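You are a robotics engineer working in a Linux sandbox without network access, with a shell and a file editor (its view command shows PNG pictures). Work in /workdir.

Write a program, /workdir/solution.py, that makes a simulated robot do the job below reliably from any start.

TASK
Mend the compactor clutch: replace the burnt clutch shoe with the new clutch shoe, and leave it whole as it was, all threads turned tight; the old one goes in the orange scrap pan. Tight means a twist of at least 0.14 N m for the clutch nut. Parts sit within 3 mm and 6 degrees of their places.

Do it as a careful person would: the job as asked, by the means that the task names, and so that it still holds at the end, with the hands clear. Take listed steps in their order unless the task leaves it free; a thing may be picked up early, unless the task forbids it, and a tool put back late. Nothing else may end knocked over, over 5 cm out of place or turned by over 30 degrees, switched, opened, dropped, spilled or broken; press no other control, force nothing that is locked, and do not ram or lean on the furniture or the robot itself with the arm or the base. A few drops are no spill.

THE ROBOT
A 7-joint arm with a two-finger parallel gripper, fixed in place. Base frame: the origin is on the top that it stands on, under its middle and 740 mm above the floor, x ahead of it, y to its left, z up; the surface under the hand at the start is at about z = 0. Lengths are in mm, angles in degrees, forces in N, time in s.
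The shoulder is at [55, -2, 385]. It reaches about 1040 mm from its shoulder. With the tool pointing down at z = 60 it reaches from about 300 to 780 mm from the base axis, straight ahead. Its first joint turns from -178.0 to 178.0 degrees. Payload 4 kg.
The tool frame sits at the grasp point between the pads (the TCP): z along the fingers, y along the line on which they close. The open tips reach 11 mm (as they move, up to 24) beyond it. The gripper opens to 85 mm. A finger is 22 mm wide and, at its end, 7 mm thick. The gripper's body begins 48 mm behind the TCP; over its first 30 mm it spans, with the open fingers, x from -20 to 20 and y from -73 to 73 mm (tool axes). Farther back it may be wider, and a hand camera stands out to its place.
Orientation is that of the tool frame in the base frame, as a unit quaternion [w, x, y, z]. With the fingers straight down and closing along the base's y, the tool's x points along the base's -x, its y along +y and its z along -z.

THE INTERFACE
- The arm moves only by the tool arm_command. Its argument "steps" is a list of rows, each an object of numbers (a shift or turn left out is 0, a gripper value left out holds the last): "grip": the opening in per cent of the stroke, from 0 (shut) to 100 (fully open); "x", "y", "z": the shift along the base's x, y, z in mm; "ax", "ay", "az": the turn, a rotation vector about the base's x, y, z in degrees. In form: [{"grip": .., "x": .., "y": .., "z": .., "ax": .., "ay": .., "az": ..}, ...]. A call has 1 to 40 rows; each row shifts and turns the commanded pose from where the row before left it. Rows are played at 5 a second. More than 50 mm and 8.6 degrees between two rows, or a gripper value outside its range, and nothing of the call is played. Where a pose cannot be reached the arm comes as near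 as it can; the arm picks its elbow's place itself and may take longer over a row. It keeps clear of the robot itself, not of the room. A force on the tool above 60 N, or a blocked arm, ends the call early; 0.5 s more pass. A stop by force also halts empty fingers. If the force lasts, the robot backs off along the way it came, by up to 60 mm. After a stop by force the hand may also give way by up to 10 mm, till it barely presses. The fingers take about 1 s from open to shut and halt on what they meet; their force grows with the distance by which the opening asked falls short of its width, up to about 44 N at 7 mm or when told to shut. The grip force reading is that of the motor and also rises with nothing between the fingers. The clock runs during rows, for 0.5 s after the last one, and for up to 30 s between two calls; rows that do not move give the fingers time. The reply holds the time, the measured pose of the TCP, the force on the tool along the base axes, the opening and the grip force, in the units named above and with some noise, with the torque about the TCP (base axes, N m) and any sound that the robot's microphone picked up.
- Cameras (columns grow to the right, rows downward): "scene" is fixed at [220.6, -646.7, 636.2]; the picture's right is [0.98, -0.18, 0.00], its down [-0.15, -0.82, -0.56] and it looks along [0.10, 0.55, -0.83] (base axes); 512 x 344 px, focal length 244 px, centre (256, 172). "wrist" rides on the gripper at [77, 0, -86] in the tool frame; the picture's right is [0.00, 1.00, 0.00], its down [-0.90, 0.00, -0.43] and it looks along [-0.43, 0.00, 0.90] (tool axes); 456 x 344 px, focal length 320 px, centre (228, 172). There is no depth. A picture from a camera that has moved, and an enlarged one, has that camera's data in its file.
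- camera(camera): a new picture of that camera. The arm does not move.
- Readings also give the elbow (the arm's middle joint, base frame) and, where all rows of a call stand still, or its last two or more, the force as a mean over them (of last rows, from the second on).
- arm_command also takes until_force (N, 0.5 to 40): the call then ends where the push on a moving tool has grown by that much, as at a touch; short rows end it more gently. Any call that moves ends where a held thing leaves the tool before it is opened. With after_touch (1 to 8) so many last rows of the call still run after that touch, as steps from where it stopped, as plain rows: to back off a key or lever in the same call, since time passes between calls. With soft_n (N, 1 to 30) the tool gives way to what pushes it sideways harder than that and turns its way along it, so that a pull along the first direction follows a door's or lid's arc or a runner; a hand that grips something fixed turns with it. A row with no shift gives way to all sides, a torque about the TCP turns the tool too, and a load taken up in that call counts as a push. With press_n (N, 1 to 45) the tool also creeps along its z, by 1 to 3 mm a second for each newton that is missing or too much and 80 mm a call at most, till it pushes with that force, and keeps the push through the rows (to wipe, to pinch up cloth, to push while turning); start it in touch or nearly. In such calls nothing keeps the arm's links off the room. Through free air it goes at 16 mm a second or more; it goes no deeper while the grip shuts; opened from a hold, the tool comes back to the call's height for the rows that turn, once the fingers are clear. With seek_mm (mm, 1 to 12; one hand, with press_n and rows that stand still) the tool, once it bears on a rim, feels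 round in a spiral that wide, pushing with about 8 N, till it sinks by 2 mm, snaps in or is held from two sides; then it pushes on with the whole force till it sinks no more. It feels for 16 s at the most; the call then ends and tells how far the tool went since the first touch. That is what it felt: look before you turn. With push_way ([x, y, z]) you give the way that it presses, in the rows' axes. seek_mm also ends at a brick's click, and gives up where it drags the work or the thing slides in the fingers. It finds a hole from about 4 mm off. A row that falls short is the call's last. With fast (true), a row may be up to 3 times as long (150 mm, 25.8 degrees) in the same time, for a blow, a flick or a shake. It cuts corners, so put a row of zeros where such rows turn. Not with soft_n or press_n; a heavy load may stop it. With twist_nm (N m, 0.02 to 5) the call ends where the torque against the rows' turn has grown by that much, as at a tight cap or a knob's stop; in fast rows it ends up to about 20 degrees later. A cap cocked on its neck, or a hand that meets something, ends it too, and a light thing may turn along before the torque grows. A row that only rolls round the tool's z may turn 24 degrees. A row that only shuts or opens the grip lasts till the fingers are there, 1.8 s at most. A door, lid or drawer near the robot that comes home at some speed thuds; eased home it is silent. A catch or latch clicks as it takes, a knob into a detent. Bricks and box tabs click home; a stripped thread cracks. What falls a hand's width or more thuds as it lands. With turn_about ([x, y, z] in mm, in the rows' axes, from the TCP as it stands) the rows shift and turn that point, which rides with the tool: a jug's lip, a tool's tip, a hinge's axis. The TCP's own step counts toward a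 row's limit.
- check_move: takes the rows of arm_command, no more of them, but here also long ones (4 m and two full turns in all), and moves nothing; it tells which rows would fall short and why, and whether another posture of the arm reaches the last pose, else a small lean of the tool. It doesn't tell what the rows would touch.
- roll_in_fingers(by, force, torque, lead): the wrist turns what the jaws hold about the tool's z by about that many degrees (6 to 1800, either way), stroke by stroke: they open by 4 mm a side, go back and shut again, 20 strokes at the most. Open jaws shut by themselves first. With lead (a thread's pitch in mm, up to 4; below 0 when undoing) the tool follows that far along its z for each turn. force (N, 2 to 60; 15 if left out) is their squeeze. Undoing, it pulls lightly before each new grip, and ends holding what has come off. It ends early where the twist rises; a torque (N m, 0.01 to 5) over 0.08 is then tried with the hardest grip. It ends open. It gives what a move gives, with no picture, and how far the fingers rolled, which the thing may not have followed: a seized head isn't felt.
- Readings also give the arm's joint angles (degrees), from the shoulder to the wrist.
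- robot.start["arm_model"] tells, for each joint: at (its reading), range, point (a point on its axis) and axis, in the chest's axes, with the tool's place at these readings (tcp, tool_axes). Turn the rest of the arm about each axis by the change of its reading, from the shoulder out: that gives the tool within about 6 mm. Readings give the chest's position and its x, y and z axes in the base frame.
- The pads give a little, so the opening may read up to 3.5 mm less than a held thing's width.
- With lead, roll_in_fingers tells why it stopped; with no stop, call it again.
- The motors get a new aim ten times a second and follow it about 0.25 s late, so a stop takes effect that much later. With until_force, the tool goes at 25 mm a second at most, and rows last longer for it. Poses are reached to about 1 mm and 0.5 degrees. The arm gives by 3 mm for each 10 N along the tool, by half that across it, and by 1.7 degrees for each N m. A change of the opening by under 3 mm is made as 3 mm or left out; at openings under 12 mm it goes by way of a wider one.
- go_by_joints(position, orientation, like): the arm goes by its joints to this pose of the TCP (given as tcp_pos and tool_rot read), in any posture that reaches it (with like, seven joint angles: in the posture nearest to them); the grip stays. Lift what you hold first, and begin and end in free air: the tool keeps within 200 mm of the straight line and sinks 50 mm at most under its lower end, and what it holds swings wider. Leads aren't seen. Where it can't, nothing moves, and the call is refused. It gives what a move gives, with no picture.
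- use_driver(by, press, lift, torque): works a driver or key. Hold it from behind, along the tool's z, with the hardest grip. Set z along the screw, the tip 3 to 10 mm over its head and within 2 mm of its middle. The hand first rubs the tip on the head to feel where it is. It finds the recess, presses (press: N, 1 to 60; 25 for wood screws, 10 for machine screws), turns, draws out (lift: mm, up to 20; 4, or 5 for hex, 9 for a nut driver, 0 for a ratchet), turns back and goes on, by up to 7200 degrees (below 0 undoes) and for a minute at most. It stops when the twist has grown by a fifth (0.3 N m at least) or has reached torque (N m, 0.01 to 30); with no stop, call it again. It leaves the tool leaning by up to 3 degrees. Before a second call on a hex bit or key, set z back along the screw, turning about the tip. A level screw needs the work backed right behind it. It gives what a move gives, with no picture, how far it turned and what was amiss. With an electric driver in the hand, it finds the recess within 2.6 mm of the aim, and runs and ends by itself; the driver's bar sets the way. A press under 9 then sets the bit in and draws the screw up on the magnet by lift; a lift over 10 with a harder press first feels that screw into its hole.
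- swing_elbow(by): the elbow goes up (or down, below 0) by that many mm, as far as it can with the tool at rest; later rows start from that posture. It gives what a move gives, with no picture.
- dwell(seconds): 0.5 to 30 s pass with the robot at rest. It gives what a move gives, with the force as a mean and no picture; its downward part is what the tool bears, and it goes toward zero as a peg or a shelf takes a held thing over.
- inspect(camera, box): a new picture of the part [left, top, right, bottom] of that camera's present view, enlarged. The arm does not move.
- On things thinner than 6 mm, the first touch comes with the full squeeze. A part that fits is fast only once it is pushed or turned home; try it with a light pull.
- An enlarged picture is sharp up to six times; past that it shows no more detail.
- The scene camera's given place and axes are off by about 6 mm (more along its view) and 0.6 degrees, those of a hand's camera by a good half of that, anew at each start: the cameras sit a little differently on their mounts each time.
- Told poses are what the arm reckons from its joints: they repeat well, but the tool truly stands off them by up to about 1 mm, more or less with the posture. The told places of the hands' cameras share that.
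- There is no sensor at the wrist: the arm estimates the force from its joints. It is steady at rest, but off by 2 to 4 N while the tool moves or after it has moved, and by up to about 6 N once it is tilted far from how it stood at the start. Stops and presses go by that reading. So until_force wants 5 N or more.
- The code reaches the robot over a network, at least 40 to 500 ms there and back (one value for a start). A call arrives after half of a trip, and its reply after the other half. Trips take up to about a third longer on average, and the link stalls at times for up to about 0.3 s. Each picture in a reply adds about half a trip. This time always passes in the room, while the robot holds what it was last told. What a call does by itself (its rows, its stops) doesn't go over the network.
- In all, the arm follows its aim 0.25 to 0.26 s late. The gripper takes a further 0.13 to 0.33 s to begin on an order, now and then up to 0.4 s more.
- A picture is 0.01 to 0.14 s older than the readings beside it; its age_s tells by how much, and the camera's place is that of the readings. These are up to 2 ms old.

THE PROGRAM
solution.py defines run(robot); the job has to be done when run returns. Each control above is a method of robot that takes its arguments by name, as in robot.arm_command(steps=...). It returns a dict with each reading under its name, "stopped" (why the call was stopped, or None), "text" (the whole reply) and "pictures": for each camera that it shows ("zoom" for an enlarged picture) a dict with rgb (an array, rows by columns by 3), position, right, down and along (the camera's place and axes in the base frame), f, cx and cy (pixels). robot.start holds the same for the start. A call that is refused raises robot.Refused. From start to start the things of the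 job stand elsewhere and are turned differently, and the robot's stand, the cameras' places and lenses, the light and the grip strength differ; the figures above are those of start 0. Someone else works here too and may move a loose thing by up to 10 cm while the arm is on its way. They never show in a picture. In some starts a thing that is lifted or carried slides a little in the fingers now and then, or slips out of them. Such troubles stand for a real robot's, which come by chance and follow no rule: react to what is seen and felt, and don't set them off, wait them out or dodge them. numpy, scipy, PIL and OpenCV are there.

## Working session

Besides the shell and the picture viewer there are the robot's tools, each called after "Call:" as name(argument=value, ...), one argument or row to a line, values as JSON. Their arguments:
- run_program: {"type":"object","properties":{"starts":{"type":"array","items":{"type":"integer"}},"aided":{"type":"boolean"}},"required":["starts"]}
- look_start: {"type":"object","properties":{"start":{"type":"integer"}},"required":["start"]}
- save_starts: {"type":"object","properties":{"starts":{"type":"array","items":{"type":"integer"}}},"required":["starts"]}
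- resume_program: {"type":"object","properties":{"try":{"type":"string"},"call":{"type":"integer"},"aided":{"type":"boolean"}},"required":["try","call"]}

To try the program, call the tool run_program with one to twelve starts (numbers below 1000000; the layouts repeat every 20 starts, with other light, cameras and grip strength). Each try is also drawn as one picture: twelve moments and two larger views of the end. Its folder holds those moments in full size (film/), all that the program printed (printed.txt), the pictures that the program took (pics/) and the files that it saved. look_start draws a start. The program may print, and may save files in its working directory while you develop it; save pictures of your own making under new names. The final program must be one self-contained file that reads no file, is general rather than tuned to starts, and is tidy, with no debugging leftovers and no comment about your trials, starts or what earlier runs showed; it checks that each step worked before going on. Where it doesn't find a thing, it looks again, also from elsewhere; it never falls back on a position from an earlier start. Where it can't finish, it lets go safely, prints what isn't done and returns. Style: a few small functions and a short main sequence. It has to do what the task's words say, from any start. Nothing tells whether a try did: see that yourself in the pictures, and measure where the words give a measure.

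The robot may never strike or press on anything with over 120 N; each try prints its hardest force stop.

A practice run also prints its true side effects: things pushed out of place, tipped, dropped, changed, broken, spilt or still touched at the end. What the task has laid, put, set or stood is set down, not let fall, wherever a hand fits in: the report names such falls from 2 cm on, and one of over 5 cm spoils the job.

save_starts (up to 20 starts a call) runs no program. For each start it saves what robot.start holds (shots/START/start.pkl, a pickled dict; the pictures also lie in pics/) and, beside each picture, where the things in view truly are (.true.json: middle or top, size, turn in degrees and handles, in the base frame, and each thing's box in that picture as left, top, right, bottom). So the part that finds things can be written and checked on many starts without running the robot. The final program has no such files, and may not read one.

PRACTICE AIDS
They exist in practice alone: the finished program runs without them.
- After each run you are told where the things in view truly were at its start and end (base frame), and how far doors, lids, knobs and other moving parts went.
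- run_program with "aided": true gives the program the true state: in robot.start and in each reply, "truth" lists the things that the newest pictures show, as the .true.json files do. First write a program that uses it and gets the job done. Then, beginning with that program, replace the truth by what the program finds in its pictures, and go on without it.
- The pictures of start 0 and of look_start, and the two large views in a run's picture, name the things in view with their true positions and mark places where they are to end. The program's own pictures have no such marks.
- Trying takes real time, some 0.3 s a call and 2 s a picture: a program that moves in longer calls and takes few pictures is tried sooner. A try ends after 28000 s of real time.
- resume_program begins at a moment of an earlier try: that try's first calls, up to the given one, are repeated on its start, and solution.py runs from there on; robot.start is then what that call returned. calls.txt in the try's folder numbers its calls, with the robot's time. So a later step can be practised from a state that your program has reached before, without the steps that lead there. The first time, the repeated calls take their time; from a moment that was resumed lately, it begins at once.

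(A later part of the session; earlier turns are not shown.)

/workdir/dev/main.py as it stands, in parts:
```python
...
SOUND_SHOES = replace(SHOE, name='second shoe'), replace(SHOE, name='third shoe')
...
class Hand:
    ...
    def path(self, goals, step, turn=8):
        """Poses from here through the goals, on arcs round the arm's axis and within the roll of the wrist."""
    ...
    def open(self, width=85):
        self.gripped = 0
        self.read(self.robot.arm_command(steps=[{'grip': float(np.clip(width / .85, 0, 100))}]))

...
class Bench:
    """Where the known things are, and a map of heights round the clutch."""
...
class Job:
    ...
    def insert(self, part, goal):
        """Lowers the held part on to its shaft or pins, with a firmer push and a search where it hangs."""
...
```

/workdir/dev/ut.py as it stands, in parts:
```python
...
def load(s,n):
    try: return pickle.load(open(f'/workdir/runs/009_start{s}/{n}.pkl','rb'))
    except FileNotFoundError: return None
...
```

```bash
cd /workdir; ls runs/015_start0/pics | sed -n '40,52p' | tr '\n' ' '; ls runs/015_start*/state* | tr '\n' ' '; cat runs/015_start0/pics/$(ls runs/015_start0/pics | grep json | tail -1); cat > dev/st.py <<'EOF'
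import sys; sys.path.insert(0,'/workdir/dev')
import main; from main import *; import ut, pickle, glob, json
PARTS={p.name:p for p in [x for x in vars(main).values() if isinstance(x,Part)]+list(SOUND_SHOES)}
def laststate(run): return sorted(glob.glob(f'/workdir/runs/{run}/state*.pkl'))[-1]
def bench(f):
    s=pickle.load(open(f,'rb')); b=Bench(s['corner']+450); b.clutter,b.wood=s['clutter'],s['wood']; b.poses.update({PARTS[k]:v for k,v in s['poses'].items()}); return s,b
EOF
```

```text
040_zoom.png 041_zoom.json 041_zoom.png 043_wrist.json 043_wrist.png 044_zoom.json 044_zoom.png 051_zoom.json 051_zoom.png 056_zoom.json 056_zoom.png 060_zoom.json 060_zoom.png runs/015_start0/state056.pkl runs/015_start10/state084.pkl runs/015_start10/state099.pkl runs/015_start11/state054.pkl runs/015_start12/state071.pkl runs/015_start16/state077.pkl runs/015_start16/state106.pkl runs/015_start16/state125.pkl runs/015_start16/state144.pkl runs/015_start16/state160.pkl runs/015_start16/state176.pkl runs/015_start16/state213.pkl runs/015_start16/state253.pkl runs/015_start16/state317.pkl runs/015_start16/state327.pkl runs/015_start16/state367.pkl runs/015_start17/state071.pkl runs/015_start17/state086.pkl runs/015_start17/state129.pkl runs/015_start17/state148.pkl runs/015_start17/state185.pkl runs/015_start17/state225.pkl runs/015_start18/state085.pkl runs/015_start19/state081.pkl runs/015_start19/state124.pkl runs/015_start19/state157.pkl runs/015_start4/state051.pkl runs/015_start4/state087.pkl runs/015_start4/state124.pkl runs/015_start4/state156.pkl runs/015_start4/state171.pkl runs/015_start4/state211.pkl runs/015_start5/state098.pkl runs/015_start5/state127.pkl runs/015_start6/state054.pkl runs/015_start6/state069.pkl runs/015_start6/state082.pkl runs/015_start6/state092.pkl runs/015_start6/state129.pkl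 runs/015_start8/state071.pkl runs/015_start8/state104.pkl {"position": [373.0, -484.3, 387.6], "right": [0.9114, -0.4115, -0.004], "down": [-0.3696, -0.8227, 0.432], "along": [-0.181, -0.3923, -0.9018], "f": 1918.8, "cx": 1176.0, "cy": 571.0, "age_s": 0.109}
```

```bash
cd /workdir && ls dev runs | head -150 && wc -l dev/main.py && sed -n 1,330p dev/main.py
```

```text
dev:
a.png
build.sh
collect.py
corr0.pkl
drop.py
e1.py
ed.py
g1.py
g2.py
g3.py
g4.py
geo.py
lg.sh
lib0.py
low.py
m0.png
m1.png
m2.png
m3.png
main.py
mont.py
mount.pkl
mount2.pkl
post.py
proto.py
see.py
slips.py
spy.py
st.py
t1.py
t2.py
t3.py
t4.py
t5.py
t6.py
t7.py
tilts.py
ut.py

runs:
002_start11
003_start5
004_start5
005_start5
006_start5
007_start5
008_start1
008_start13
008_start17
008_start2
008_start5
008_start7
009_start10
009_start14
009_start18
009_start19
009_start3
009_start4
009_start5
009_start8
010_start5
011_start8
012_start0
012_start10
012_start18
012_start4
012_start6
012_start9
013_start0
014_start1
014_start11
014_start12
014_start13
014_start14
014_start15
014_start16
014_start2
014_start3
014_start5
014_start7
014_start9
015_start0
015_start10
015_start11
015_start12
015_start16
015_start17
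015_start18
015_start19
015_start4
015_start5
015_start6
015_start8
953 dev/main.py
"""Replaces the burnt shoe of a compactor clutch.

Every part is found by laying a model of its edges on the pictures. The nut, washer, drum and
keeper plate are parked on free wood, the shoes are exchanged, and the stack is built up again.
Poses are 4x4 matrices in the base frame; lengths are in mm and angles in degrees.
"""
from contextlib import suppress
from dataclasses import dataclass, replace
from functools import partial
from itertools import islice, product

import cv2
import numpy as np
from numpy.linalg import inv, norm
from scipy.spatial.transform import Rotation

ARM_AXIS = np.array([60., 0.])      # where the first joint stands
DOWN = np.diag([1., -1., -1., 1.])  # turns an upright frame into a tool that points down
CLEAR = 155                         # a height of the TCP with the fingers above the shaft
LOOKOUT, OVERVIEW = 300, 400        # heights above the leaflet
PIN_CIRCLE = 38.7                   # from the shaft to the line of a shoe's two pins
SHAFT_TIP, THREAD_START = 117.5, 115
PITCH = 1.75
TIGHT = .3                          # N m
FOUND, STILL_THERE = .55, .42       # share of a model's edges that a picture has to show
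TRIES = 12


class Lost(Exception):
    """A thing is not where it was thought to be: the given one, or else the one being handled."""

    def __init__(self, why, thing=None):
        super().__init__(why)
        self.thing = thing


class Stuck(Exception):
    """The job cannot be finished."""


# ---------------------------------------------------------------- poses

def frame(xyz=(0, 0, 0), yaw=0., lean=(0., 0.)):
    """The pose at xyz, turned about the vertical and then leant about its own x and y."""
    pose = np.eye(4)
    turn = Rotation.from_euler('z', yaw, degrees=True) * Rotation.from_rotvec([*lean, 0], degrees=True)
    pose[:3, :3], pose[:3, 3] = turn.as_matrix(), xyz
    return pose


def yaw_of(pose):
    return np.degrees(np.arctan2(pose[1, 0] - pose[0, 1], pose[0, 0] + pose[1, 1]))


def tilt_of(pose):
    return np.degrees(np.arccos(np.clip(pose[2, 2], -1, 1)))


def nudge(x):
    """The pose of a small shift x[:3] and turn x[3:6]."""
    pose = np.eye(4)
    pose[:3, :3], pose[:3, 3] = Rotation.from_rotvec(x[3:6], degrees=True).as_matrix(), x[:3]
    return pose


def raised(pose, height):
    return frame((0, 0, height)) @ pose


def levelled(pose):
    return frame(pose[:3, 3], yaw_of(pose))


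def place(pose, points):
    return np.asarray(points, float) @ pose[:3, :3].T + pose[:3, 3]


def wrap(angle):
    return (angle + 180) % 360 - 180


def azimuth(point):
    return np.degrees(np.arctan2(point[1] - ARM_AXIS[1], point[0] - ARM_AXIS[0]))


def to_polar(tool):
    """A tool pose as azimuth, radius, height, roll of the wrist and two leans."""
    upright, bearing = tool @ DOWN, azimuth(tool[:, 3])
    lean = Rotation.from_matrix((frame(yaw=-yaw_of(upright)) @ upright)[:3, :3]).as_rotvec(degrees=True)
    return np.r_[bearing, norm(tool[:2, 3] - ARM_AXIS), tool[2, 3], wrap(yaw_of(upright) - bearing), lean[:2]]


def from_polar(bearing, radius, z, roll=0., *lean):
    xyz = place(frame((*ARM_AXIS, z), bearing), (radius, 0, 0))
    return frame(xyz, bearing + roll, lean or (0, 0)) @ DOWN


def above(point, z, roll=0.):
    return frame((*point[:2], z), azimuth(point) + roll) @ DOWN


def grid(*axes):
    return np.stack(np.meshgrid(*axes, indexing='ij'), -1).reshape(-1, len(axes)).astype(float)


# ---------------------------------------------------------------- the things of the job

def arc(radius, x=0., y=0., start=0., end=360., sides=48):
    a = np.radians(np.linspace(start, end, sides + 1))
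    return np.c_[x + radius * np.cos(a), y + radius * np.sin(a)]


def hexagon(inradius):
    return arc(inradius / np.cos(np.pi / 6), sides=6)


def slab(length, width, radius=10):
    x, y = length / 2 - radius, width / 2 - radius
    bends = [arc(radius, a * x, b * y, 90 * k, 90 * k + 90, 4)
             for k, (a, b) in enumerate([(1, 1), (-1, 1), (-1, -1), (1, -1)])]
    return np.vstack(bends + [bends[0][:1]])


def rim(outline, z, count, top=True, wall=True):
    """Points on a level edge: place, tangent and the normals of the faces that show it."""
    sides = np.diff(outline, axis=0)
    run = np.r_[0, np.cumsum(norm(sides, axis=1))]
    at = (np.arange(count) + .5) * run[-1] / count
    k = np.searchsorted(run, at) - 1
    along = np.c_[sides[k] / np.diff(run)[k, None], np.zeros(count)]
    points = np.c_[outline[k], np.full(count, z)] + along * (at - run[k])[:, None]
    up = np.tile([0., 0., 1.], (count, 1))
    out = np.cross(along, up)
    return np.stack([points, along, up if top else out, out if wall else up], 1)


def both_faces(height, *rims):
    """The edges of a part whose underside mirrors its top."""
    top = np.vstack(rims)
    bottom = top * [1, 1, -1]
    bottom[:, 0, 2] += height
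    return np.vstack([top, bottom])


def moved(edges, pose):
    edges = edges @ pose[:3, :3].T
    edges[:, 0] += pose[:3, 3]
    return edges


@dataclass(frozen=True, eq=False)
class Part:
    """A thing's shape, measured from the middle of its underside."""
    name: str
    edges: np.ndarray
    solids: tuple = ()    # outlines with their heights; later ones replace earlier ones
    period: int = 0       # the turn after which it looks the same; 0 if it is round
    seat: float = 0       # the height of its underside in the clutch
    pinch: tuple = ()     # the height that the fingers aim at, and how far their tips pass it
    spans: tuple = ()     # ways to take it: turn of the tool, width, offset along its x

    @property
    def radius(self):
        return norm(self.edges[:, 0, :2], axis=1).max()


def all_round(width, step=15):
    return tuple((turn, width, 0) for turn in range(0, 360, step))


SHOE_BACK = np.array([[-.5, 38.2], [-9.8, 25.7], [-9.8, -25.7], [-.5, -38.2]])
SHOE_FRONT = arc(54, -PIN_CIRCLE, 0, -45, 45)
LINING = arc(56.7, -PIN_CIRCLE, 0, -41, 41)
BOLTS = [arc(7, x, y) for x in (-68.5, 68.5) for y in (-58.5, 58.5)]

NUT = Part('nut', both_faces(11, rim(hexagon(9.5), 10, 36), rim(hexagon(8.75), 11, 18, wall=False),
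                             rim(arc(7.25), 11, 18, wall=False), rim(arc(6.25), 9.9, 18, wall=False)),
           ((hexagon(9.5), 11),), period=60, seat=104, pinch=(5.5, 3.5), spans=all_round(19, 60))
WASHER = Part('washer', both_faces(8, rim(arc(15.9), 7.9, 48), rim(arc(7.5), 8, 12, wall=False),
                                   rim(arc(6.6), 6.6, 16, wall=False)),
              ((arc(16), 8),), seat=96, pinch=(4, 2.2), spans=all_round(32))
DRUM = Part('drum', np.vstack([rim(arc(60.7), 30.7, 60), rim(arc(58.2), 33.4, 24, top=False),
                               rim(arc(26), 50.3, 40), rim(arc(10), 50.2, 16, wall=False)]),
            ((arc(61), 33), (arc(26), 51)), seat=45, pinch=(43, 7.5), spans=all_round(52))
KEEPER = Part('keeper plate', np.vstack([rim(arc(48.7), 3, 60), rim(arc(15.7), 13.6, 20),
                                         rim(arc(10.1), 13.7, 24, wall=False)]),
              ((arc(49), 3), (arc(16), 14)), seat=62, pinch=(10, 4.5), spans=all_round(32))
SHOE = Part('new shoe', both_faces(18, rim(SHOE_BACK, 18, 32), rim(SHOE_FRONT, 18, 20, wall=False),
                                   rim(LINING, 17.5, 24),
                                   *[rim(arc(r, 0, y), z, 10, wall=False)
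                                     for y in (-19, 19) for r, z in ((5.7, 18), (4.35, 16.3))]),
            ((np.vstack([SHOE_BACK, LINING]), 18),), period=360, seat=44, pinch=(9, 5.5),
            spans=((0, 76, 1), (180, 76, 1), (90, 28, 4), (270, 28, 4)))
BURNT = replace(SHOE, name='burnt shoe')
SOUND_SHOES = replace(SHOE, name='second shoe'), replace(SHOE, name='third shoe')
PINS = Part('pins', None, ((arc(4, 0, -19), 18), (arc(4, 0, 19), 18)))
THREE_SHOES = np.vstack([moved(SHOE.edges, frame(yaw=turn) @ frame((PIN_CIRCLE, 0, 0))) for turn in (0, 120, 240)])
PAN = Part('scrap pan', rim(slab(160, 130), 27, 100), ((slab(160, 130), 30), (slab(148, 118), 4)), period=180)
BASE = Part('base', np.vstack([rim(slab(160, 140), 8, 80)] + [rim(bolt, 10, 8) for bolt in BOLTS]),
            ((slab(160, 140), 8), *[(bolt, 16) for bolt in BOLTS], (arc(52), 44), (arc(10), 94), (arc(6), SHAFT_TIP)),
            period=180)
WHOLE_STACK = np.vstack([DRUM.edges[:-16], rim(arc(15.9), WASHER.seat - DRUM.seat + 7.9, 24)])


# ---------------------------------------------------------------- pictures

class View:
    """A picture and its camera; mount corrects the camera's given pose."""
    FAINT = .3  # the strength of an edge that is just seen

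    def __init__(self, picture, mount=np.zeros(6)):
        self.rgb = picture['rgb'].astype(np.float32)
        self.pose = frame(picture['position'])
        axes = np.transpose([picture['right'], picture['down'], picture['along']])
        self.pose[:3, :3] = Rotation.from_matrix(axes).as_matrix()
        self.pose = self.pose @ nudge(mount)
        self.focal, self.centre = picture['f'], np.array([picture['cx'], picture['cy']]) - .5
        self.size = np.array(self.rgb.shape[1::-1])
        self.fields = {}

    def pixels(self, points):
        q = place(inv(self.pose), points)
        return self.focal * q[..., :2] / np.maximum(q[..., 2:], 1) + self.centre

    def scale(self, point):
        """Pixels to the millimetre at a point."""
        return self.focal / norm(self.pose[:3, 3] - point)

    def colours(self, points):
        """Log brightness, warmth and greenness at points; NaN outside the picture."""
        r, g, b = cv2.split(np.log(cv2.GaussianBlur(self.rgb, (0, 0), 1) + 4))
        uv = self.pixels(points).round().astype(int)
        u, v = np.clip(uv, 0, self.size - 1).T
        colours = np.dstack([g, r - b, 2 * g - r - b])[v, u]
        colours[((uv < 0) | (uv >= self.size)).any(1)] = np.nan
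        return colours

    def strength(self, blur, u, v, nx, ny):
        """How much of an edge with the normal (nx, ny) there is at (u, v); below 0 if one crosses it."""
        blur = round(max(float(blur), .8), 1)
        if blur not in self.fields:
            root = np.sqrt(self.rgb + 8)
            image = blur * cv2.GaussianBlur(root - .4 * root.mean(2, keepdims=True), (0, 0), blur)
            gx, gy = (cv2.Sobel(image, cv2.CV_32F, *way, scale=1 / 8) for way in ((1, 0), (0, 1)))
            xx, yy, xy = (gx * gx).sum(2), (gy * gy).sum(2), (gx * gy).sum(2)
            self.fields[blur] = np.dstack([xx - yy, 2 * xy]) / np.sqrt(xx + yy + 1e-6)[..., None]
        field = cv2.remap(self.fields[blur], np.float32(u), np.float32(v), cv2.INTER_LINEAR)
        return field[..., 0] * (nx * nx - ny * ny) + field[..., 1] * 2 * nx * ny

    def project(self, edges, poses):
        """For each pose and edge point: its pixel, its normal there and whether it faces the camera."""
        relative, edges = np.float32(inv(self.pose) @ poses), np.float32(edges)
        turn, shift = relative[:, :3, :3], relative[:, :3, 3:]
        q, tangent = turn @ edges[:, 0].T + shift, turn @ edges[:, 1].T
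        ray = q[:, :2] / np.maximum(q[:, 2:], 1)
        along = tangent[:, :2] - ray * tangent[:, 2:]
        along /= np.sqrt(along[:, :1] ** 2 + along[:, 1:] ** 2 + 1e-9)
        eye = -(shift * turn).sum(1)
        first, second = (eye @ edges[:, k].T > (edges[:, 0] * edges[:, k]).sum(1) for k in (2, 3))
        u, v = (float(self.focal) * ray[:, k] + float(self.centre[k]) for k in (0, 1))
        return u, v, along[:, 1], -along[:, 0], first | second

    def score(self, edges, poses, blur_mm=.3):
        """For each pose, the share of the visible edges that the picture shows."""
        blur = blur_mm * self.scale(poses[:, :3, 3].mean(0))
        scores = []
        for some in np.array_split(poses, len(poses) // 500 + 1):
            *where, facing = self.project(edges, some)
            scores.append((np.tanh(self.strength(blur, *where) / self.FAINT) * facing).sum(1) / facing.sum(1))
        return np.concatenate(scores)

    def matches(self, edges, spots, attitudes, step):
        """Yields the best poses, well apart, out of each attitude shifted to each spot."""
        if not len(spots):
            return
        shifts = np.zeros((len(spots), 4, 4))
        shifts[:, :3, 3] = spots
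        scores = np.array([self.score(edges, attitude + shifts, .7 * step) for attitude in attitudes])
        best = scores.max(0)
        while best.max() > -1:
            k = best.argmax()
            yield attitudes[scores[:, k].argmax()] + shifts[k]
            best[norm(spots[:, :2] - spots[k, :2], axis=1) < 6 * step] = -1

    def nearest_edges(self, edges, pose, reach_mm):
        """For each edge point: its normal, the pixel of the picture's edge along it, and a weight."""
        reach = max(reach_mm * self.scale(pose[:3, 3]), 1.)
        u, v, nx, ny, facing = (a.T for a in self.project(edges, pose[None]))
        s = np.linspace(-2.5, 2.5, 21) * reach
        profile = self.strength(min(reach / 2, 2.5), u + s * nx, v + s * ny, nx, ny)
        profile = np.maximum(profile, 0) * np.exp(-.5 * (s / reach) ** 2) + 1e-6
        peak = profile.max(1, keepdims=True)
        vote = (profile / peak) ** 4
        normal, offset = np.c_[nx, ny], vote @ s / vote.sum(1)
        weight = np.tanh(peak / self.FAINT) * facing / reach ** 2
        return normal, np.c_[u, v] + offset[:, None] * normal, weight[:, 0]


def align(views, edges, pose, doubt, reach):
    """Refines a pose and the camera's mount, each of their 6 + 6 numbers as freely as doubt says."""
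    doubt = np.r_[doubt, np.zeros(12 - len(doubt))]
    free, x = np.flatnonzero(doubt), np.zeros(12)

    def seen_as(view, x):
        return view.pose @ inv(view.pose @ nudge(x[6:])) @ pose @ nudge(x[:6])

    for window in np.geomspace(reach, .25, 12):
        left, right = np.eye(len(free)), -x[free] / doubt[free]
        for view in views:
            normal, target, weight = view.nearest_edges(edges, seen_as(view, x), window)
            miss, *varied = [((target - view.pixels(place(seen_as(view, x + dx), edges[:, 0]))) * normal).sum(1)
                             for dx in (0, *.01 * np.diag(doubt)[free])]
            slope = (miss - np.array(varied)) / .01
            weighted = slope * .3 * weight / (1 + weight * miss ** 2)
            left, right = left + weighted @ slope.T, right + weighted @ miss
        x[free] += doubt[free] * np.linalg.solve(left, right)
    return pose @ nudge(x[:6]), x[6:]


def around(pose, shifts, turns):
    """Spots near a pose, and its attitude turned about the vertical."""
    return pose[:3, 3] + shifts, [frame(yaw=turn) @ frame(-pose[:3, 3]) @ pose for turn in turns]


def settle(view, part, guess, window):
    """The best fit of a part near a guess, by a coarse grid, a fine grid and alignment, with its score."""
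    step = max(.8, part.radius / 30, window / 8)
    turn, spin = 60 * step / part.radius, bool(part.period)
    wide, near = np.arange(-window, window + .1, step), step * np.linspace(-1, 1, 5)
    turns = np.arange(-30, 30, turn) if spin else [0]
```

```bash
cd /workdir && sed -n 330,680p dev/main.py
```

```text
    turns = np.arange(-30, 30, turn) if spin else [0]
    pose = next(view.matches(part.edges, *around(guess, grid(wide, wide, [0]), turns), step))
    turns = turn * np.linspace(-2, 2, 9) if spin else [0]
    pose = next(view.matches(part.edges, *around(pose, grid(near, near, [0]), turns), step / 2))
    level, leaning = (align([view], part.edges, pose, (3, 3, 3, lean, lean, 3 * spin), step / 1.5)[0] for lean in (0, 4))
    scores = view.score(part.edges, np.array([level, leaning]))
    tipped = tilt_of(inv(guess) @ leaning) > 3 and scores[1] > scores[0] + .02
    return (leaning, scores[1]) if tipped else (level, scores[0])


def measure(view, part, guess, window):
    """The pose of a part that lies within window of a guess, and how well the picture shows it."""
    return max((settle(view, part, raised(guess, z), window) for z in (0, 2.5, -2.5, -5)), key=lambda fit: fit[1])


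def freshness(view, pose):
    """Above 0 for a shoe with a bright body and an orange lining, below 0 for a burnt one."""
    lining = np.c_[arc(55.4, -PIN_CIRCLE, 0, -35, 35), np.full(49, 17.3)]
    body = grid([-6, 0, 6], [-10, -5, 0, 5, 10], [18])
    lining, body = (np.nanmedian(view.colours(place(pose, points)), 0) for points in (lining, body))
    return body[0] - np.log(np.median(view.rgb[..., 1]) + 4) + lining[1] - body[1] - .55


# ---------------------------------------------------------------- the hand

def tip_depth(opening):
    """How far the fingertips reach beyond the TCP."""
    return np.interp(opening, (19, 30, 40, 60, 76, 85), (24.5, 23.8, 22.8, 19.3, 14.5, 11))


def hand_points(width, opening):
    """Points on the underside of the fingers, the body and the camera, in the tool frame."""
    sections = (0, 0, 11), (0, 7, 11), (12, 8, 11), (22, 16, 13), (35, 24, 15), (50, 31, 20)
    fingers = [(a * half, b * (opening / 2 + thick), tip_depth(width) - back)
               for back, thick, half in sections for a in (-1, 0, 1) for b in (-1, 1)]
    body = grid([-20, 0, 20], np.linspace(-73, 73, 9), [-48])
    wrist = np.c_[arc(45, sides=16), np.full(17, -78)]
    return np.vstack([fingers, body, wrist, grid([55, 80, 105], np.linspace(-45, 45, 7), [-68])])


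class Hand:
    """The arm with its gripper and cameras."""

    def __init__(self, robot):
        self.robot, self.mount, self.gripped = robot, np.zeros(6), 0
        self.read(robot.start)
        self.first_pose = self.pose
        self.first_views = {name: View(picture) for name, picture in robot.start['pictures'].items()}

    def read(self, reply):
        """Takes in a reply's readings, and notices a part that has left the fingers."""
        self.pose = frame(reply['tcp_pos'])
        self.pose[:3, :3] = Rotation.from_quat(np.roll(reply['tool_rot'], -1)).as_matrix()
        self.width, self.joints = reply['grip_width'], reply['joint angles']
        if self.gripped and self.width < self.gripped - 5:
            self.gripped = 0
            raise Lost('it slipped out of the fingers')
        return reply['stopped']

    def path(self, goals, step, turn=8):
        """Poses from here through the goals, on arcs round the arm's axis and within the roll of the wrist."""
        last, poses = to_polar(self.pose), [self.pose]
        last[3] = self.joints[6] + wrap(last[3] - self.joints[6])
        for goal in map(to_polar, goals):
            if abs(wrap(goal[3] - last[3])) < 15:
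                goal[3] = last[3] + wrap(goal[3] - last[3])
            d = goal - last
            way = norm([np.radians(d[0]) * max(goal[1], last[1]), d[1], d[2]])
            count = int(max(way / step, norm([d[0] + d[3], d[4], d[5]]) / turn)) + 1
            poses += [from_polar(*at) for at in np.linspace(last, goal, count + 1)[1:]]
            last = goal
        return poses

    def rows(self, goals, step, turn=8):
        poses = self.path(goals, step, turn)
        steps = [(*(b - a)[:3, 3], *Rotation.from_matrix((b @ inv(a))[:3, :3]).as_rotvec(degrees=True))
                 for a, b in zip(poses, poses[1:])]
        return [dict(zip(('x', 'y', 'z', 'ax', 'ay', 'az'), map(float, row))) for row in steps]

    def move(self, goal, step=40, **options):
        """Goes to a pose; tells whether it got there without a stop."""
        rows = self.rows([goal], step)
        for k in range(0, len(rows), 40):
            if self.read(self.robot.arm_command(steps=rows[k:k + 40], **options)):
                return False
        return norm((self.pose - goal)[:3, 3]) < 5

    def feel(self, goal, step=5, force=8):
        return self.move(goal, step, until_force=force)

    def seek(self):
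        """Feels round under a light push for the hole or pin that the held part bears on."""
        self.read(self.robot.arm_command(steps=[{}] * 3, press_n=12, seek_mm=3))

    def route(self, goal, z):
        """The way up from here to a height of at least z, across, and down to that height above a goal."""
        low = max(z, goal[2, 3])
        high = max(low, self.pose[2, 3])
        return [raised(pose, z - pose[2, 3]) for pose, z in ((self.pose, high), (goal, high), (goal, low))]

    def travel(self, goal, z=CLEAR):
        for leg, step in enumerate((10 if self.pose[2, 3] < CLEAR else 30, 30, 30)):
            pose = self.route(goal, z)[leg]
            if norm(pose - self.pose) > 2 or norm((pose - self.pose)[:3, :3]) > .03:
                self.move(pose, step)
            if leg == 0 and abs(self.joints[4]) > 90:
                bearing, _, _, roll, _, _ = to_polar(self.pose)
                self.move(from_polar(bearing, 280, 200, roll))
                self.straighten()

    def reaches(self, goal):
        rows = self.rows([*self.route(goal, CLEAR), goal], 150, 30)
        return 'fall short' not in self.robot.check_move(steps=rows[:40])['text']

    def straighten(self):
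        """Brings the elbow upright and the wrist to the middle of its range, with the tool at rest."""
        bearing, _, _, roll, _, _ = to_polar(self.pose)
        turn = np.roll(Rotation.from_matrix(self.pose[:3, :3]).as_quat(), 1)
        with suppress(self.robot.Refused):
            self.read(self.robot.go_by_joints(position=self.pose[:3, 3].tolist(), orientation=turn.tolist(),
                                              like=[float(bearing), 25, 0, 90, 0, 65, float(roll)]))

    def open(self, width=85):
        self.gripped = 0
        self.read(self.robot.arm_command(steps=[{'grip': float(np.clip(width / .85, 0, 100))}]))

    def close(self, width):
        """Shuts the fingers on something that wide."""
        self.open(0)
        if abs(self.width - width) > 4:
            self.open(self.width + 12)
            raise Lost('the fingers missed it')
        self.gripped = self.width

    def roll(self, way, **options):
        """Turns the nut on (way 1) or off (way -1) for some strokes; tells why it stopped."""
        self.gripped = 0
        return self.read(self.robot.roll_in_fingers(by=1800 * way, lead=PITCH * way, force=20, **options)) or ''

    def picture(self, point=None, radius=0, camera='wrist'):
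        """A whole picture, or an enlarged one of what lies within radius of a point."""
        if point is None:
            return self.robot.camera(camera=camera)['pictures'][camera]
        view = self.first_views[camera]
        if camera == 'wrist':
            point = place(self.first_pose @ inv(self.pose), point)
        half = view.size / 2 * np.clip(2 * radius * view.scale(point) / view.size[1], 1 / 6, 1)
        middle = np.clip(view.pixels(point), half, view.size - half)
        box = np.r_[middle - half, middle + half].round().astype(int).tolist()
        return self.robot.inspect(camera=camera, box=box)['pictures']['zoom']

    def look(self, point=None, radius=0, camera='wrist'):
        return View(self.picture(point, radius, camera), self.mount * (camera == 'wrist'))


# ---------------------------------------------------------------- the bench

class Bench:
    """Where the known things are, and a map of heights round the clutch."""
    CELL, CELLS = 2, 450

    def __init__(self, centre):
        self.poses, self.wood = {}, None
        self.corner = centre[:2] - self.CELL * self.CELLS / 2
        self.cells = self.corner + self.CELL * grid(range(self.CELLS), range(self.CELLS))
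        self.clutter = np.zeros((self.CELLS, self.CELLS), np.float32)

    def index(self, points):
        return np.clip((points[:, :2] - self.corner) / self.CELL + .5, 0, self.CELLS - 1).astype(np.int32)

    def at(self, layer, points):
        return layer[tuple(self.index(points).T)]

    def grown(self, layer, margin):
        side = 2 * round(margin / self.CELL) + 1
        return cv2.dilate(layer, cv2.getStructuringElement(cv2.MORPH_ELLIPSE, (side, side)))

    def depth(self, mask):
        """How far each cell lies inside a mask."""
        return self.CELL * cv2.distanceTransform(np.uint8(mask), cv2.DIST_L2, 5)

    def known(self, without=None):
        """The heights of the known things."""
        heights = np.zeros_like(self.clutter)
        for part, pose in self.poses.items():
            layer = np.zeros_like(heights)
            for outline, top in part.solids * (part is not without):
                corners = place(pose, np.c_[outline, np.full(len(outline), top)])
                cv2.fillPoly(layer, [self.index(corners)[:, ::-1].copy()], float(corners[:, 2].mean()))
            heights = np.maximum(heights, layer)
        return heights

    def obstacles(self, without=None):
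        return np.maximum(self.known(without), self.clutter)

    def shows_wood(self, view, points):
        return norm(view.colours(points)[:, 1:] - self.wood, axis=1) < .17

    def learn_wood(self, views):
        ring = place(self.poses[BASE], np.c_[np.vstack([slab(200, 180), arc(130)]), np.zeros(70)])
        self.wood = np.nanmedian(np.vstack([view.colours(ring) for view in views]), 0)[1:]

    def learn_clutter(self, views):
        """Whatever is neither wood nor a known thing counts as a slope as steep as the leaflet."""
        ground = np.c_[self.cells, np.zeros(len(self.cells))]
        wood = np.zeros(len(ground), bool)
        for view in views:
            x, y = ((view.pixels(ground) - view.centre) / view.focal).T
            behind_fingers = (y > .1) & (abs(x) > .3)
            wood |= self.shows_wood(view, ground) & ~behind_fingers
        wood = cv2.medianBlur(np.uint8(wood).reshape(self.clutter.shape), 5)
        free = wood | np.uint8(self.grown(self.known(), 10) > 0)
        _, regions = cv2.connectedComponents(np.uint8(self.depth(free) > 6))
        free = self.grown(np.uint8(regions == regions[self.CELLS // 2, self.CELLS // 2]), 6)
        self.clutter = 2 * self.depth(free == 0)

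    def resting_spots(self, view, part, step):
        """Places in a view where something lies that may be this part."""
        side = np.arange(0, self.CELL * self.CELLS, step)
        spots = self.corner + grid(side, side)
        spots = np.c_[spots, self.at(self.known(part), spots)][self.at(self.clutter, spots) < 40]
        spots = spots[~np.isnan(view.colours(spots)[:, 0])]
        ring = arc(min(.7 * part.radius, 9), sides=4)[:4]
        wood = sum(self.shows_wood(view, spots + (x, y, 8)).astype(int) for x, y in ring)
        return spots[(wood < 3) & ~self.twin_at(view, part, spots)]

    def twin_at(self, view, part, points):
        """For each point, whether the view shows another known part of the same shape there."""
        twins = [pose[:3, 3] for other, pose in self.poses.items() if other is not part and other.edges is part.edges]
        near = [norm(view.pixels(points) - view.pixels(twin), axis=1) < 14 * view.scale(twin) for twin in twins]
        return np.any([np.zeros(len(points)), *near], 0)

    def free_spot(self, part, avoid):
        """A place on bare wood within easy reach, near the clutch and apart from other things."""
        gap = self.depth(self.obstacles(part) == 0).ravel() - part.radius
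        for spot in avoid:
            gap = np.minimum(gap, norm(self.cells - spot, axis=1) - part.radius - 30)
        reach = norm(self.cells - ARM_AXIS, axis=1)
        cost = norm(self.cells - self.poses[BASE][:2, 3], axis=1) + 8 * np.maximum(0, 35 - gap)
        cost += 2 * np.maximum(0, 340 - reach)
        cost += 2 * np.maximum(0, 70 + part.radius - self.depth(self.clutter == 0).ravel())
        cost[(gap < 10) | (reach < 280) | (reach > 680)] = np.inf
        if np.isinf(cost.min()):
            raise Stuck(f'there is no room for the {part.name}')
        return self.cells[cost.argmin()]

    def crowding(self, part):
        """A function that tells how tightly points of the hand stand among all but this part."""
        heights = self.obstacles(part)
        layers = [(self.grown(heights, margin), cost) for margin, cost in ((2, 3), (4, .7), (10, .4), (24, .2))]

        def crowding(points):
            buried = np.maximum(self.at(heights, points) - points[:, 2], 0).max()
            near = sum(cost for layer, cost in layers if (self.at(layer, points) > points[:, 2]).any())
            return near + (20 + buried) * (buried > 0)
        return crowding


# ---------------------------------------------------------------- the job

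@dataclass
class Grip:
    tool: np.ndarray  # the tool's pose in the part's frame
    width: float
    opening: float
    square: bool      # whether the part can go into the clutch held so
    cost: float


def grips(part):
    """All ways to take a part: squarely, or leaning, higher up and with less room."""
    height, beyond = part.pinch
    for (turn, width, x), lean, higher, slack in product(part.spans, (0, -20, 20), (0, 3, 6), (12, 6)):
        if higher <= height - 1:
            aim = frame((x, 0, height), turn, (0, lean)) @ frame((0, 0, tip_depth(width) - beyond + higher))
            square = lean == 0 and width == part.spans[0][1]
            cost = 4 * (not square) + abs(lean) / 10 + higher / 3 + (slack < 12)
            yield Grip(aim @ DOWN, width, min(width + slack, 85), square, cost)


def awkwardness(tool):
    """How near a pose brings the arm to the ends of its joints or to a straight wrist."""
    _, radius, _, roll, *lean = to_polar(tool)
    cramped = max(330 - radius, 0) / 40
    return cramped + (1 + 3 * cramped) * abs(roll) / 180 + 5 * (abs(roll) > 165) + (norm(lean) / 30) ** 4


class Job:
    def __init__(self, robot):
        self.hand, self.bench, self.poses = Hand(robot), None, {}
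        self.seats = {}                     # where each part belongs in the clutch
        self.load = self.grip = None        # the part last taken, and how
        self.held = None                    # its pose in the tool

    # -------- finding things

    def looks_like(self, part, view, pose):
        """Whether the colours at a pose are those of the part, where its edges leave a doubt."""
        if part is PAN:
            floor = place(pose, grid(np.arange(-60, 61, 15), np.arange(-45, 46, 15), [4]))
            return (view.colours(floor)[:, 1] > self.bench.wood[0] + .5).mean() > .25
        if part in (SHOE, BURNT):
            twin = self.bench.twin_at(view, part, pose[None, :3, 3])[0]
            return not twin and freshness(view, pose) * (1 if part is SHOE else -1) > -.2
        return True

    def sight(self, part, guess, window=6, least=STILL_THERE, camera='wrist'):
        """The pose of a part near a guess, from an enlarged picture, or None."""
        middle = place(guess, part.edges[:, 0].mean(0))
        view = self.hand.look(middle, part.radius + window + 5, camera)
        pose, score = measure(view, part, guess, window)
        if score < least or not self.looks_like(part, view, pose):
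            return None
        ground = self.bench.at(self.bench.known(part), pose[None, :2, 3])[0] if self.bench else 0
        if ground < 10 and pose[2, 3] < ground + 3:
            ray = pose[:3, 3] - view.pose[:3, 3]
            pose = frame(ray * (ground - pose[2, 3]) / ray[2]) @ pose
        return pose

    def track(self, part, least=STILL_THERE):
        """Looks at a part again where it was last seen."""
        guess = self.poses[part]
        pose = self.sight(part, levelled(guess) if tilt_of(guess) < 8 else guess, least=least)
        if pose is None:
            raise Lost(f'the {part.name} has moved', part)
        self.poses[part] = pose
        return pose

    def spot(self, part, view, spots, step, camera='wrist'):
        """Takes a close look at the likeliest places of a part in a view; tells whether it is at one."""
        attitudes = [frame(yaw=turn) for turn in np.arange(0, part.period or 1, 90 * step / part.radius)]
        for guess in islice(view.matches(part.edges[::2], spots, attitudes, step), 3):
            pose = self.sight(part, guess, 2 * step, FOUND, camera)
            if pose is not None:
                self.poses[part] = pose
                return True
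        return False

    def look_around(self, point, z):
        for roll in (-135, -45, 45, 135):
            self.hand.travel(above(point, z, roll) @ frame((.3 * z, 0, 0)))
            yield self.hand.look()

    def outlooks(self):
        """Views of the bench: from where the hand is, then from higher up and from other places."""
        centre, here = self.poses[BASE][:3, 3], self.hand.pose[:3, 3]
        yield self.hand.look()
        yield from self.look_around(here, LOOKOUT)
        yield from self.look_around(centre, OVERVIEW)
        for point in centre[:2] + arc(170, sides=6)[:6]:
            if self.bench.at(self.bench.clutter, point[None]) == 0:
```

```bash
cd /workdir && sed -n 680,1000p dev/main.py
```

```text
            if self.bench.at(self.bench.clutter, point[None]) == 0:
                yield from self.look_around(point, LOOKOUT)

    def search(self, part):
        """Finds a part wherever it lies."""
        step = float(np.clip(part.radius / 10, 2, 8))
        seat = [self.seats[part][:3, 3]] if part in self.seats else []
        self.hand.travel(self.hand.pose)
        if not self.hand.gripped:
            self.hand.open()
        for view in self.outlooks():
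            if self.spot(part, view, np.vstack([self.bench.resting_spots(view, part, step), *seat]), step):
                return
        raise Stuck(f'the {part.name} is nowhere to be seen')

    def find_clutch(self):
        """Finds the red drum with the scene camera, or else by sweeping the hand's camera."""
        spots = grid(np.arange(-700, 850, 6), np.arange(-800, 800, 6), [DRUM.seat])
        spots = spots[abs(norm(spots[:, :2] - ARM_AXIS, axis=1) - 480) < 270]

        def sees_drum(camera):
            view = self.hand.look(camera=camera)
            colours = np.array([view.colours(spots + (x, y, 33)) for x, y in arc(44, sides=6)[:6]])
            red = (colours[..., 1] > .3) & (colours[..., 2] < -.3)
            return self.spot(DRUM, view, spots[red.sum(0) >= 3], 6, camera)

        for bearing in (None, 0, -40, 40, -80, 80):
            if bearing is not None:
                self.hand.move(from_polar(bearing, 420, OVERVIEW, 0, 0, -15))
            if sees_drum('scene') or sees_drum('wrist'):
                self.hand.move(above(self.poses[DRUM][:, 3], OVERVIEW))
                if sees_drum('wrist'):
                    return
        raise Stuck('the clutch is nowhere to be seen')

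    def calibrate(self):
        """Fixes the clutch's axis and the mount of the hand's camera from pictures all round the drum."""
        self.hand.straighten()
        drum, pictures = frame((*self.poses[DRUM][:2, 3], DRUM.seat)), []
        for z, roll in ((280, 0), (165, -120), (165, -60), (165, 60), (165, 120), (165, 0)):
            self.hand.move(above(drum[:, 3], z, roll))
            pictures.append(self.hand.picture(raised(drum, 30)[:3, 3], 90))
        drum, self.hand.mount = align([View(picture) for picture in pictures], WHOLE_STACK, drum,
                                      (5, 5, 0, 0, 0, 0, 3, 3, 6, .4, .4, .4), 5)
        views = [View(picture, self.hand.mount) for picture in pictures]
        if min(view.score(WHOLE_STACK, drum[None])[0] for view in views) < STILL_THERE:
            raise Stuck('the clutch does not look as expected')
        centre = np.r_[drum[:2, 3], 0]
        self.bench = Bench(centre)
        self.poses = self.bench.poses
        turns = [frame(yaw=turn) for turn in range(180)]
        self.poses[BASE] = next(views[0].matches(BASE.edges, centre[None], turns, 2))
        for part in (NUT, WASHER, DRUM, KEEPER):
            self.poses[part] = self.seats[part] = frame(centre + (0, 0, part.seat), azimuth(centre))
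        self.track(NUT)

    def survey(self):
        """Finds the pan, the new shoe and the bare wood round the clutch."""
        views = list(self.look_around(self.poses[BASE][:, 3], OVERVIEW))
        self.bench.learn_wood(views)
        self.search(PAN)
        self.search(SHOE)
        self.bench.learn_clutter(views)

    def find_burnt_shoe(self):
        """Finds the three shoes on the open hub; the new one is to take the place of the darkest."""
        hub = frame(raised(self.poses[BASE], SHOE.seat)[:3, 3])
        for roll in (0, 90, -90):
            self.hand.travel(above(hub[:, 3], CLEAR + 20, roll))
            view = self.hand.look(hub[:3, 3] + (0, 0, 18), 65)
            pose = next(view.matches(THREE_SHOES, hub[None, :3, 3], [frame(yaw=t) for t in range(120)], 1))
            pose, _ = align([view], THREE_SHOES, pose, (.3, .3, 0, 0, 0, 2), 1)
            seats = sorted((hub @ frame(yaw=yaw_of(pose) + turn) @ frame((PIN_CIRCLE, 0, 0)) for turn in (0, 120, 240)),
                           key=lambda seat: freshness(view, seat))
            if freshness(view, seats[0]) < 0 < freshness(view, seats[1]):
                self.poses.update(zip((BURNT, *SOUND_SHOES), seats))
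                self.poses[PINS] = self.seats[SHOE] = seats[0]
                return
        raise Stuck('no single burnt shoe is to be seen')

    # -------- taking and placing

    def easiest(self, part, options):
        """Of (tool pose, grip, cost, result), the result of the freest pose that the arm reaches."""
        crowding = self.bench.crowding(part)
        costs = [cost + awkwardness(tool) + crowding(place(tool, hand_points(grip.width, grip.opening)))
                 for tool, grip, cost, _ in options]
        for k in np.argsort(costs)[:60]:
            if self.hand.reaches(options[k][0]):
                return options[k][3]
        raise Stuck(f'the arm cannot reach the place of the {part.name}')

    def pick(self, part):
        """Takes a part from where it lies, looking again on the way down."""
        pose, seat, hand = self.poses[part], self.seats.get(part), self.hand
        later = (lambda grip: 0) if seat is None or part is NUT else (lambda grip: awkwardness(seat @ grip.tool))
        self.grip = grip = self.easiest(part, [(pose @ g.tool, g, g.cost + later(g), g) for g in grips(part)])
        self.approach(pose @ grip.tool, hand_points(85, 85), CLEAR)
        hand.open(grip.opening)
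        for height in (0,) if pose[2, 3] > 40 else (50, 0, 0):
            if not hand.feel(raised(self.track(part) @ grip.tool, height)):
                raise Lost('something is in the way of the fingers')
        self.load, self.held = part, inv(grip.tool)
        if part is NUT and norm((self.poses[NUT] - self.poses[BASE])[:2, 3]) < 4 and 'come off' not in self.turn_nut(-1):
            raise Lost('it did not come off')
        hand.close(grip.width)

    def turn_nut(self, way, **options):
        """Turns the nut, setting the fingers on it anew between runs of strokes; tells why it stopped."""
        tool = next(grips(NUT)).tool
        for _ in range(TRIES):
            stop = self.hand.roll(way, **options)
            if stop:
                return stop
            self.poses[NUT], self.held = self.hand.pose @ inv(tool), inv(tool)
            self.hand.feel(levelled(self.track(NUT)) @ tool)
        return ''

    def approach(self, goal, points, floor, without=None):
        """Goes to above a tool pose, at a height of at least floor and with these points of the tool clear."""
        heights = self.bench.grown(self.bench.obstacles(without), 14)
        swept = np.vstack([place(pose, points) - (0, 0, pose[2, 3]) for pose in self.hand.path([goal], 10)])
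        self.hand.travel(goal, np.clip((self.bench.at(heights, swept) + 12 - swept[:, 2]).max(), floor, LOOKOUT))

    def carry(self, part, goal):
        """Takes the held part to above its goal, keeping it as low as the things on the way allow."""
        points = np.vstack([hand_points(self.grip.width, self.grip.width), place(self.held, part.edges[:, 0])])
        tool = goal @ inv(self.held)
        way = (tool - self.hand.pose)[:2, 3]
        if norm(way) > 170 and tool[2, 3] > self.hand.pose[2, 3] + 20:
            self.approach(frame((*way * (1 - 120 / norm(way)), 0)) @ self.hand.pose, points, 0, part)
        self.approach(tool, points, 0, part)

    def check_hold(self, part):
        """Measures how the part sits in the fingers; tells whether it could be seen there."""
        pose = self.sight(part, self.hand.pose @ self.held, 8)
        if pose is not None:
            self.held = inv(self.hand.pose) @ pose
        return pose is not None

    def gap(self, goal):
        """How far the held part is above its goal."""
        return (self.hand.pose @ self.held)[2, 3] - goal[2, 3]

    def lower(self, part, goal, slack=5):
        """Lowers the held part until it bears on something; tells whether that is at its goal."""
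        tool = goal @ inv(self.held)
        if self.hand.feel(raised(tool, 5), 3):
            self.hand.feel(raised(tool, -5), 1, 6)
        return self.gap(goal) < slack

    def insert(self, part, goal):
        """Lowers the held part on to its shaft or pins, with a firmer push and a search where it hangs."""
        self.lower(part, goal)
        for seeking in (False, True):
            if self.gap(goal) > 1.8:
                if seeking:
                    self.hand.seek()
                self.hand.feel(raised(self.hand.pose, -self.gap(goal) - 5), 1, 12)
        return self.gap(goal) < 2.5

    def hover(self, part, goal, height):
        """Carries the held part to that height over its goal, allowing for how it sits in the fingers."""
        self.carry(part, goal)
        self.hand.feel(raised(goal @ inv(self.held), height))
        seen = self.check_hold(part)
        return self.hand.feel(raised(goal @ inv(self.held), height)) and seen

    def let_go(self, part):
        """Opens the fingers, rises, and checks that the part has stayed."""
        self.poses[part] = levelled(self.hand.pose @ self.held)
        self.hand.open(self.grip.opening)
        self.hand.travel(self.hand.pose)
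        return self.track(part)

    def easiest_goal(self, part, goals):
        return self.easiest(part, [(goal @ inv(self.held), self.grip, 0, goal) for goal in goals])

    def park(self, part):
        """Sets the held part down on bare wood."""
        tried = []
        while len(tried) < TRIES:
            tried.append(self.bench.free_spot(part, tried))
            goal = self.easiest_goal(part, [frame((*tried[-1], 0), turn) for turn in range(0, 360, 15)])
            self.hover(part, goal, 20)
            if self.lower(part, goal):
                self.let_go(part)
                return True
        raise Stuck(f'there is no room for the {part.name}')

    def scrap(self, part):
        """Sets the held part down in the pan, wherever that stands by then."""
        places = [frame((x, y, 4), turn) for x, y, turn in grid((0, -25, 25), (0, -12, 12), range(0, 360, 30))]
        goal = self.easiest_goal(part, [self.poses[PAN] @ spot for spot in places])
        self.hover(part, goal, 100)
        self.track(PAN, .3)
        if not self.lower(part, goal):
            raise Lost('something is in the way', PAN)
        pose = self.let_go(part)
        if (abs((inv(self.track(PAN)) @ pose)[:3, 3]) > (60, 45, 10)).any():
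            raise Lost('it is not in the pan')
        return True

    def fit(self, part):
        """Puts the held part on its shaft or pins."""
        seat = self.seats[part]
        entry = 26 if part is SHOE else SHAFT_TIP + 8 - seat[2, 3]
        if self.grip.square and self.hover(part, seat, entry) and self.insert(part, seat):
            self.check_seat(part, self.let_go(part))
            return True
        return False

    def check_seat(self, part, pose):
        if norm((pose - self.seats[part])[:3, 3]) > 4 or tilt_of(pose) > 4:
            raise Lost(f'the {part.name} is not home')

    def screw_on(self, nut):
        """Sets the held nut on its thread and turns it tight."""
        start = raised(self.seats[nut], THREAD_START - nut.seat)
        start = self.easiest_goal(nut, [start @ frame(yaw=turn) for turn in range(0, 360, 15)])
        if not (self.grip.square and self.hover(nut, start, 10) and self.insert(nut, start)):
            return False
        stop = self.turn_nut(1, torque=TIGHT)
        self.check_seat(nut, self.let_go(nut))
        if 'torque asked' not in stop:
            raise Lost('the nut is not tight')
        return True

    def bring(self, part, put):
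        """Takes a part and puts it away; takes it anew if it will not go, and finds it if it gets lost."""
        missing = None
        for _ in range(TRIES):
            try:
                if missing:
                    self.search(missing)
                missing = None
                if not self.hand.gripped:
                    self.pick(part)
                if put(part) or put(part):
                    return
                self.park(part)
            except Lost as trouble:
                print(f'{part.name}: {trouble}')
                missing = trouble.thing or part
        raise Stuck(f'the {part.name} could not be placed')

    def withdraw(self):
        """Sets down whatever is still held, and takes the hand clear."""
        with suppress(Stuck, Lost):
            if self.hand.gripped:
                self.park(self.load)
        with suppress(Lost):
            if self.hand.gripped:
                self.hand.feel(raised(self.hand.pose, -self.hand.pose[2, 3]), 3)
                self.hand.open(self.hand.width + 10)
        self.hand.travel(self.hand.pose, LOOKOUT)


def run(robot):
    job = Job(robot)
    cover = NUT, WASHER, DRUM, KEEPER
    steps = [('find the clutch', job.find_clutch), ('measure it', job.calibrate), ('survey the bench', job.survey),
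             *[(f'take off the {part.name}', partial(job.bring, part, job.park)) for part in cover],
             ('find the burnt shoe', job.find_burnt_shoe), ('scrap it', partial(job.bring, BURNT, job.scrap)),
             *[(f'fit the {part.name}', partial(job.bring, part, job.fit)) for part in (SHOE, KEEPER, DRUM, WASHER)],
             ('tighten the nut', partial(job.bring, NUT, job.screw_on))]
    try:
        while steps:
            steps[0][1]()
            del steps[0]
        print('The clutch has its new shoe, the nut is tight and the burnt shoe is in the pan.')
    except (Stuck, Lost, robot.Refused) as trouble:
        print(f'Stopped: {trouble}. Not done: {", ".join(name for name, _ in steps)}.')
    job.withdraw()
```

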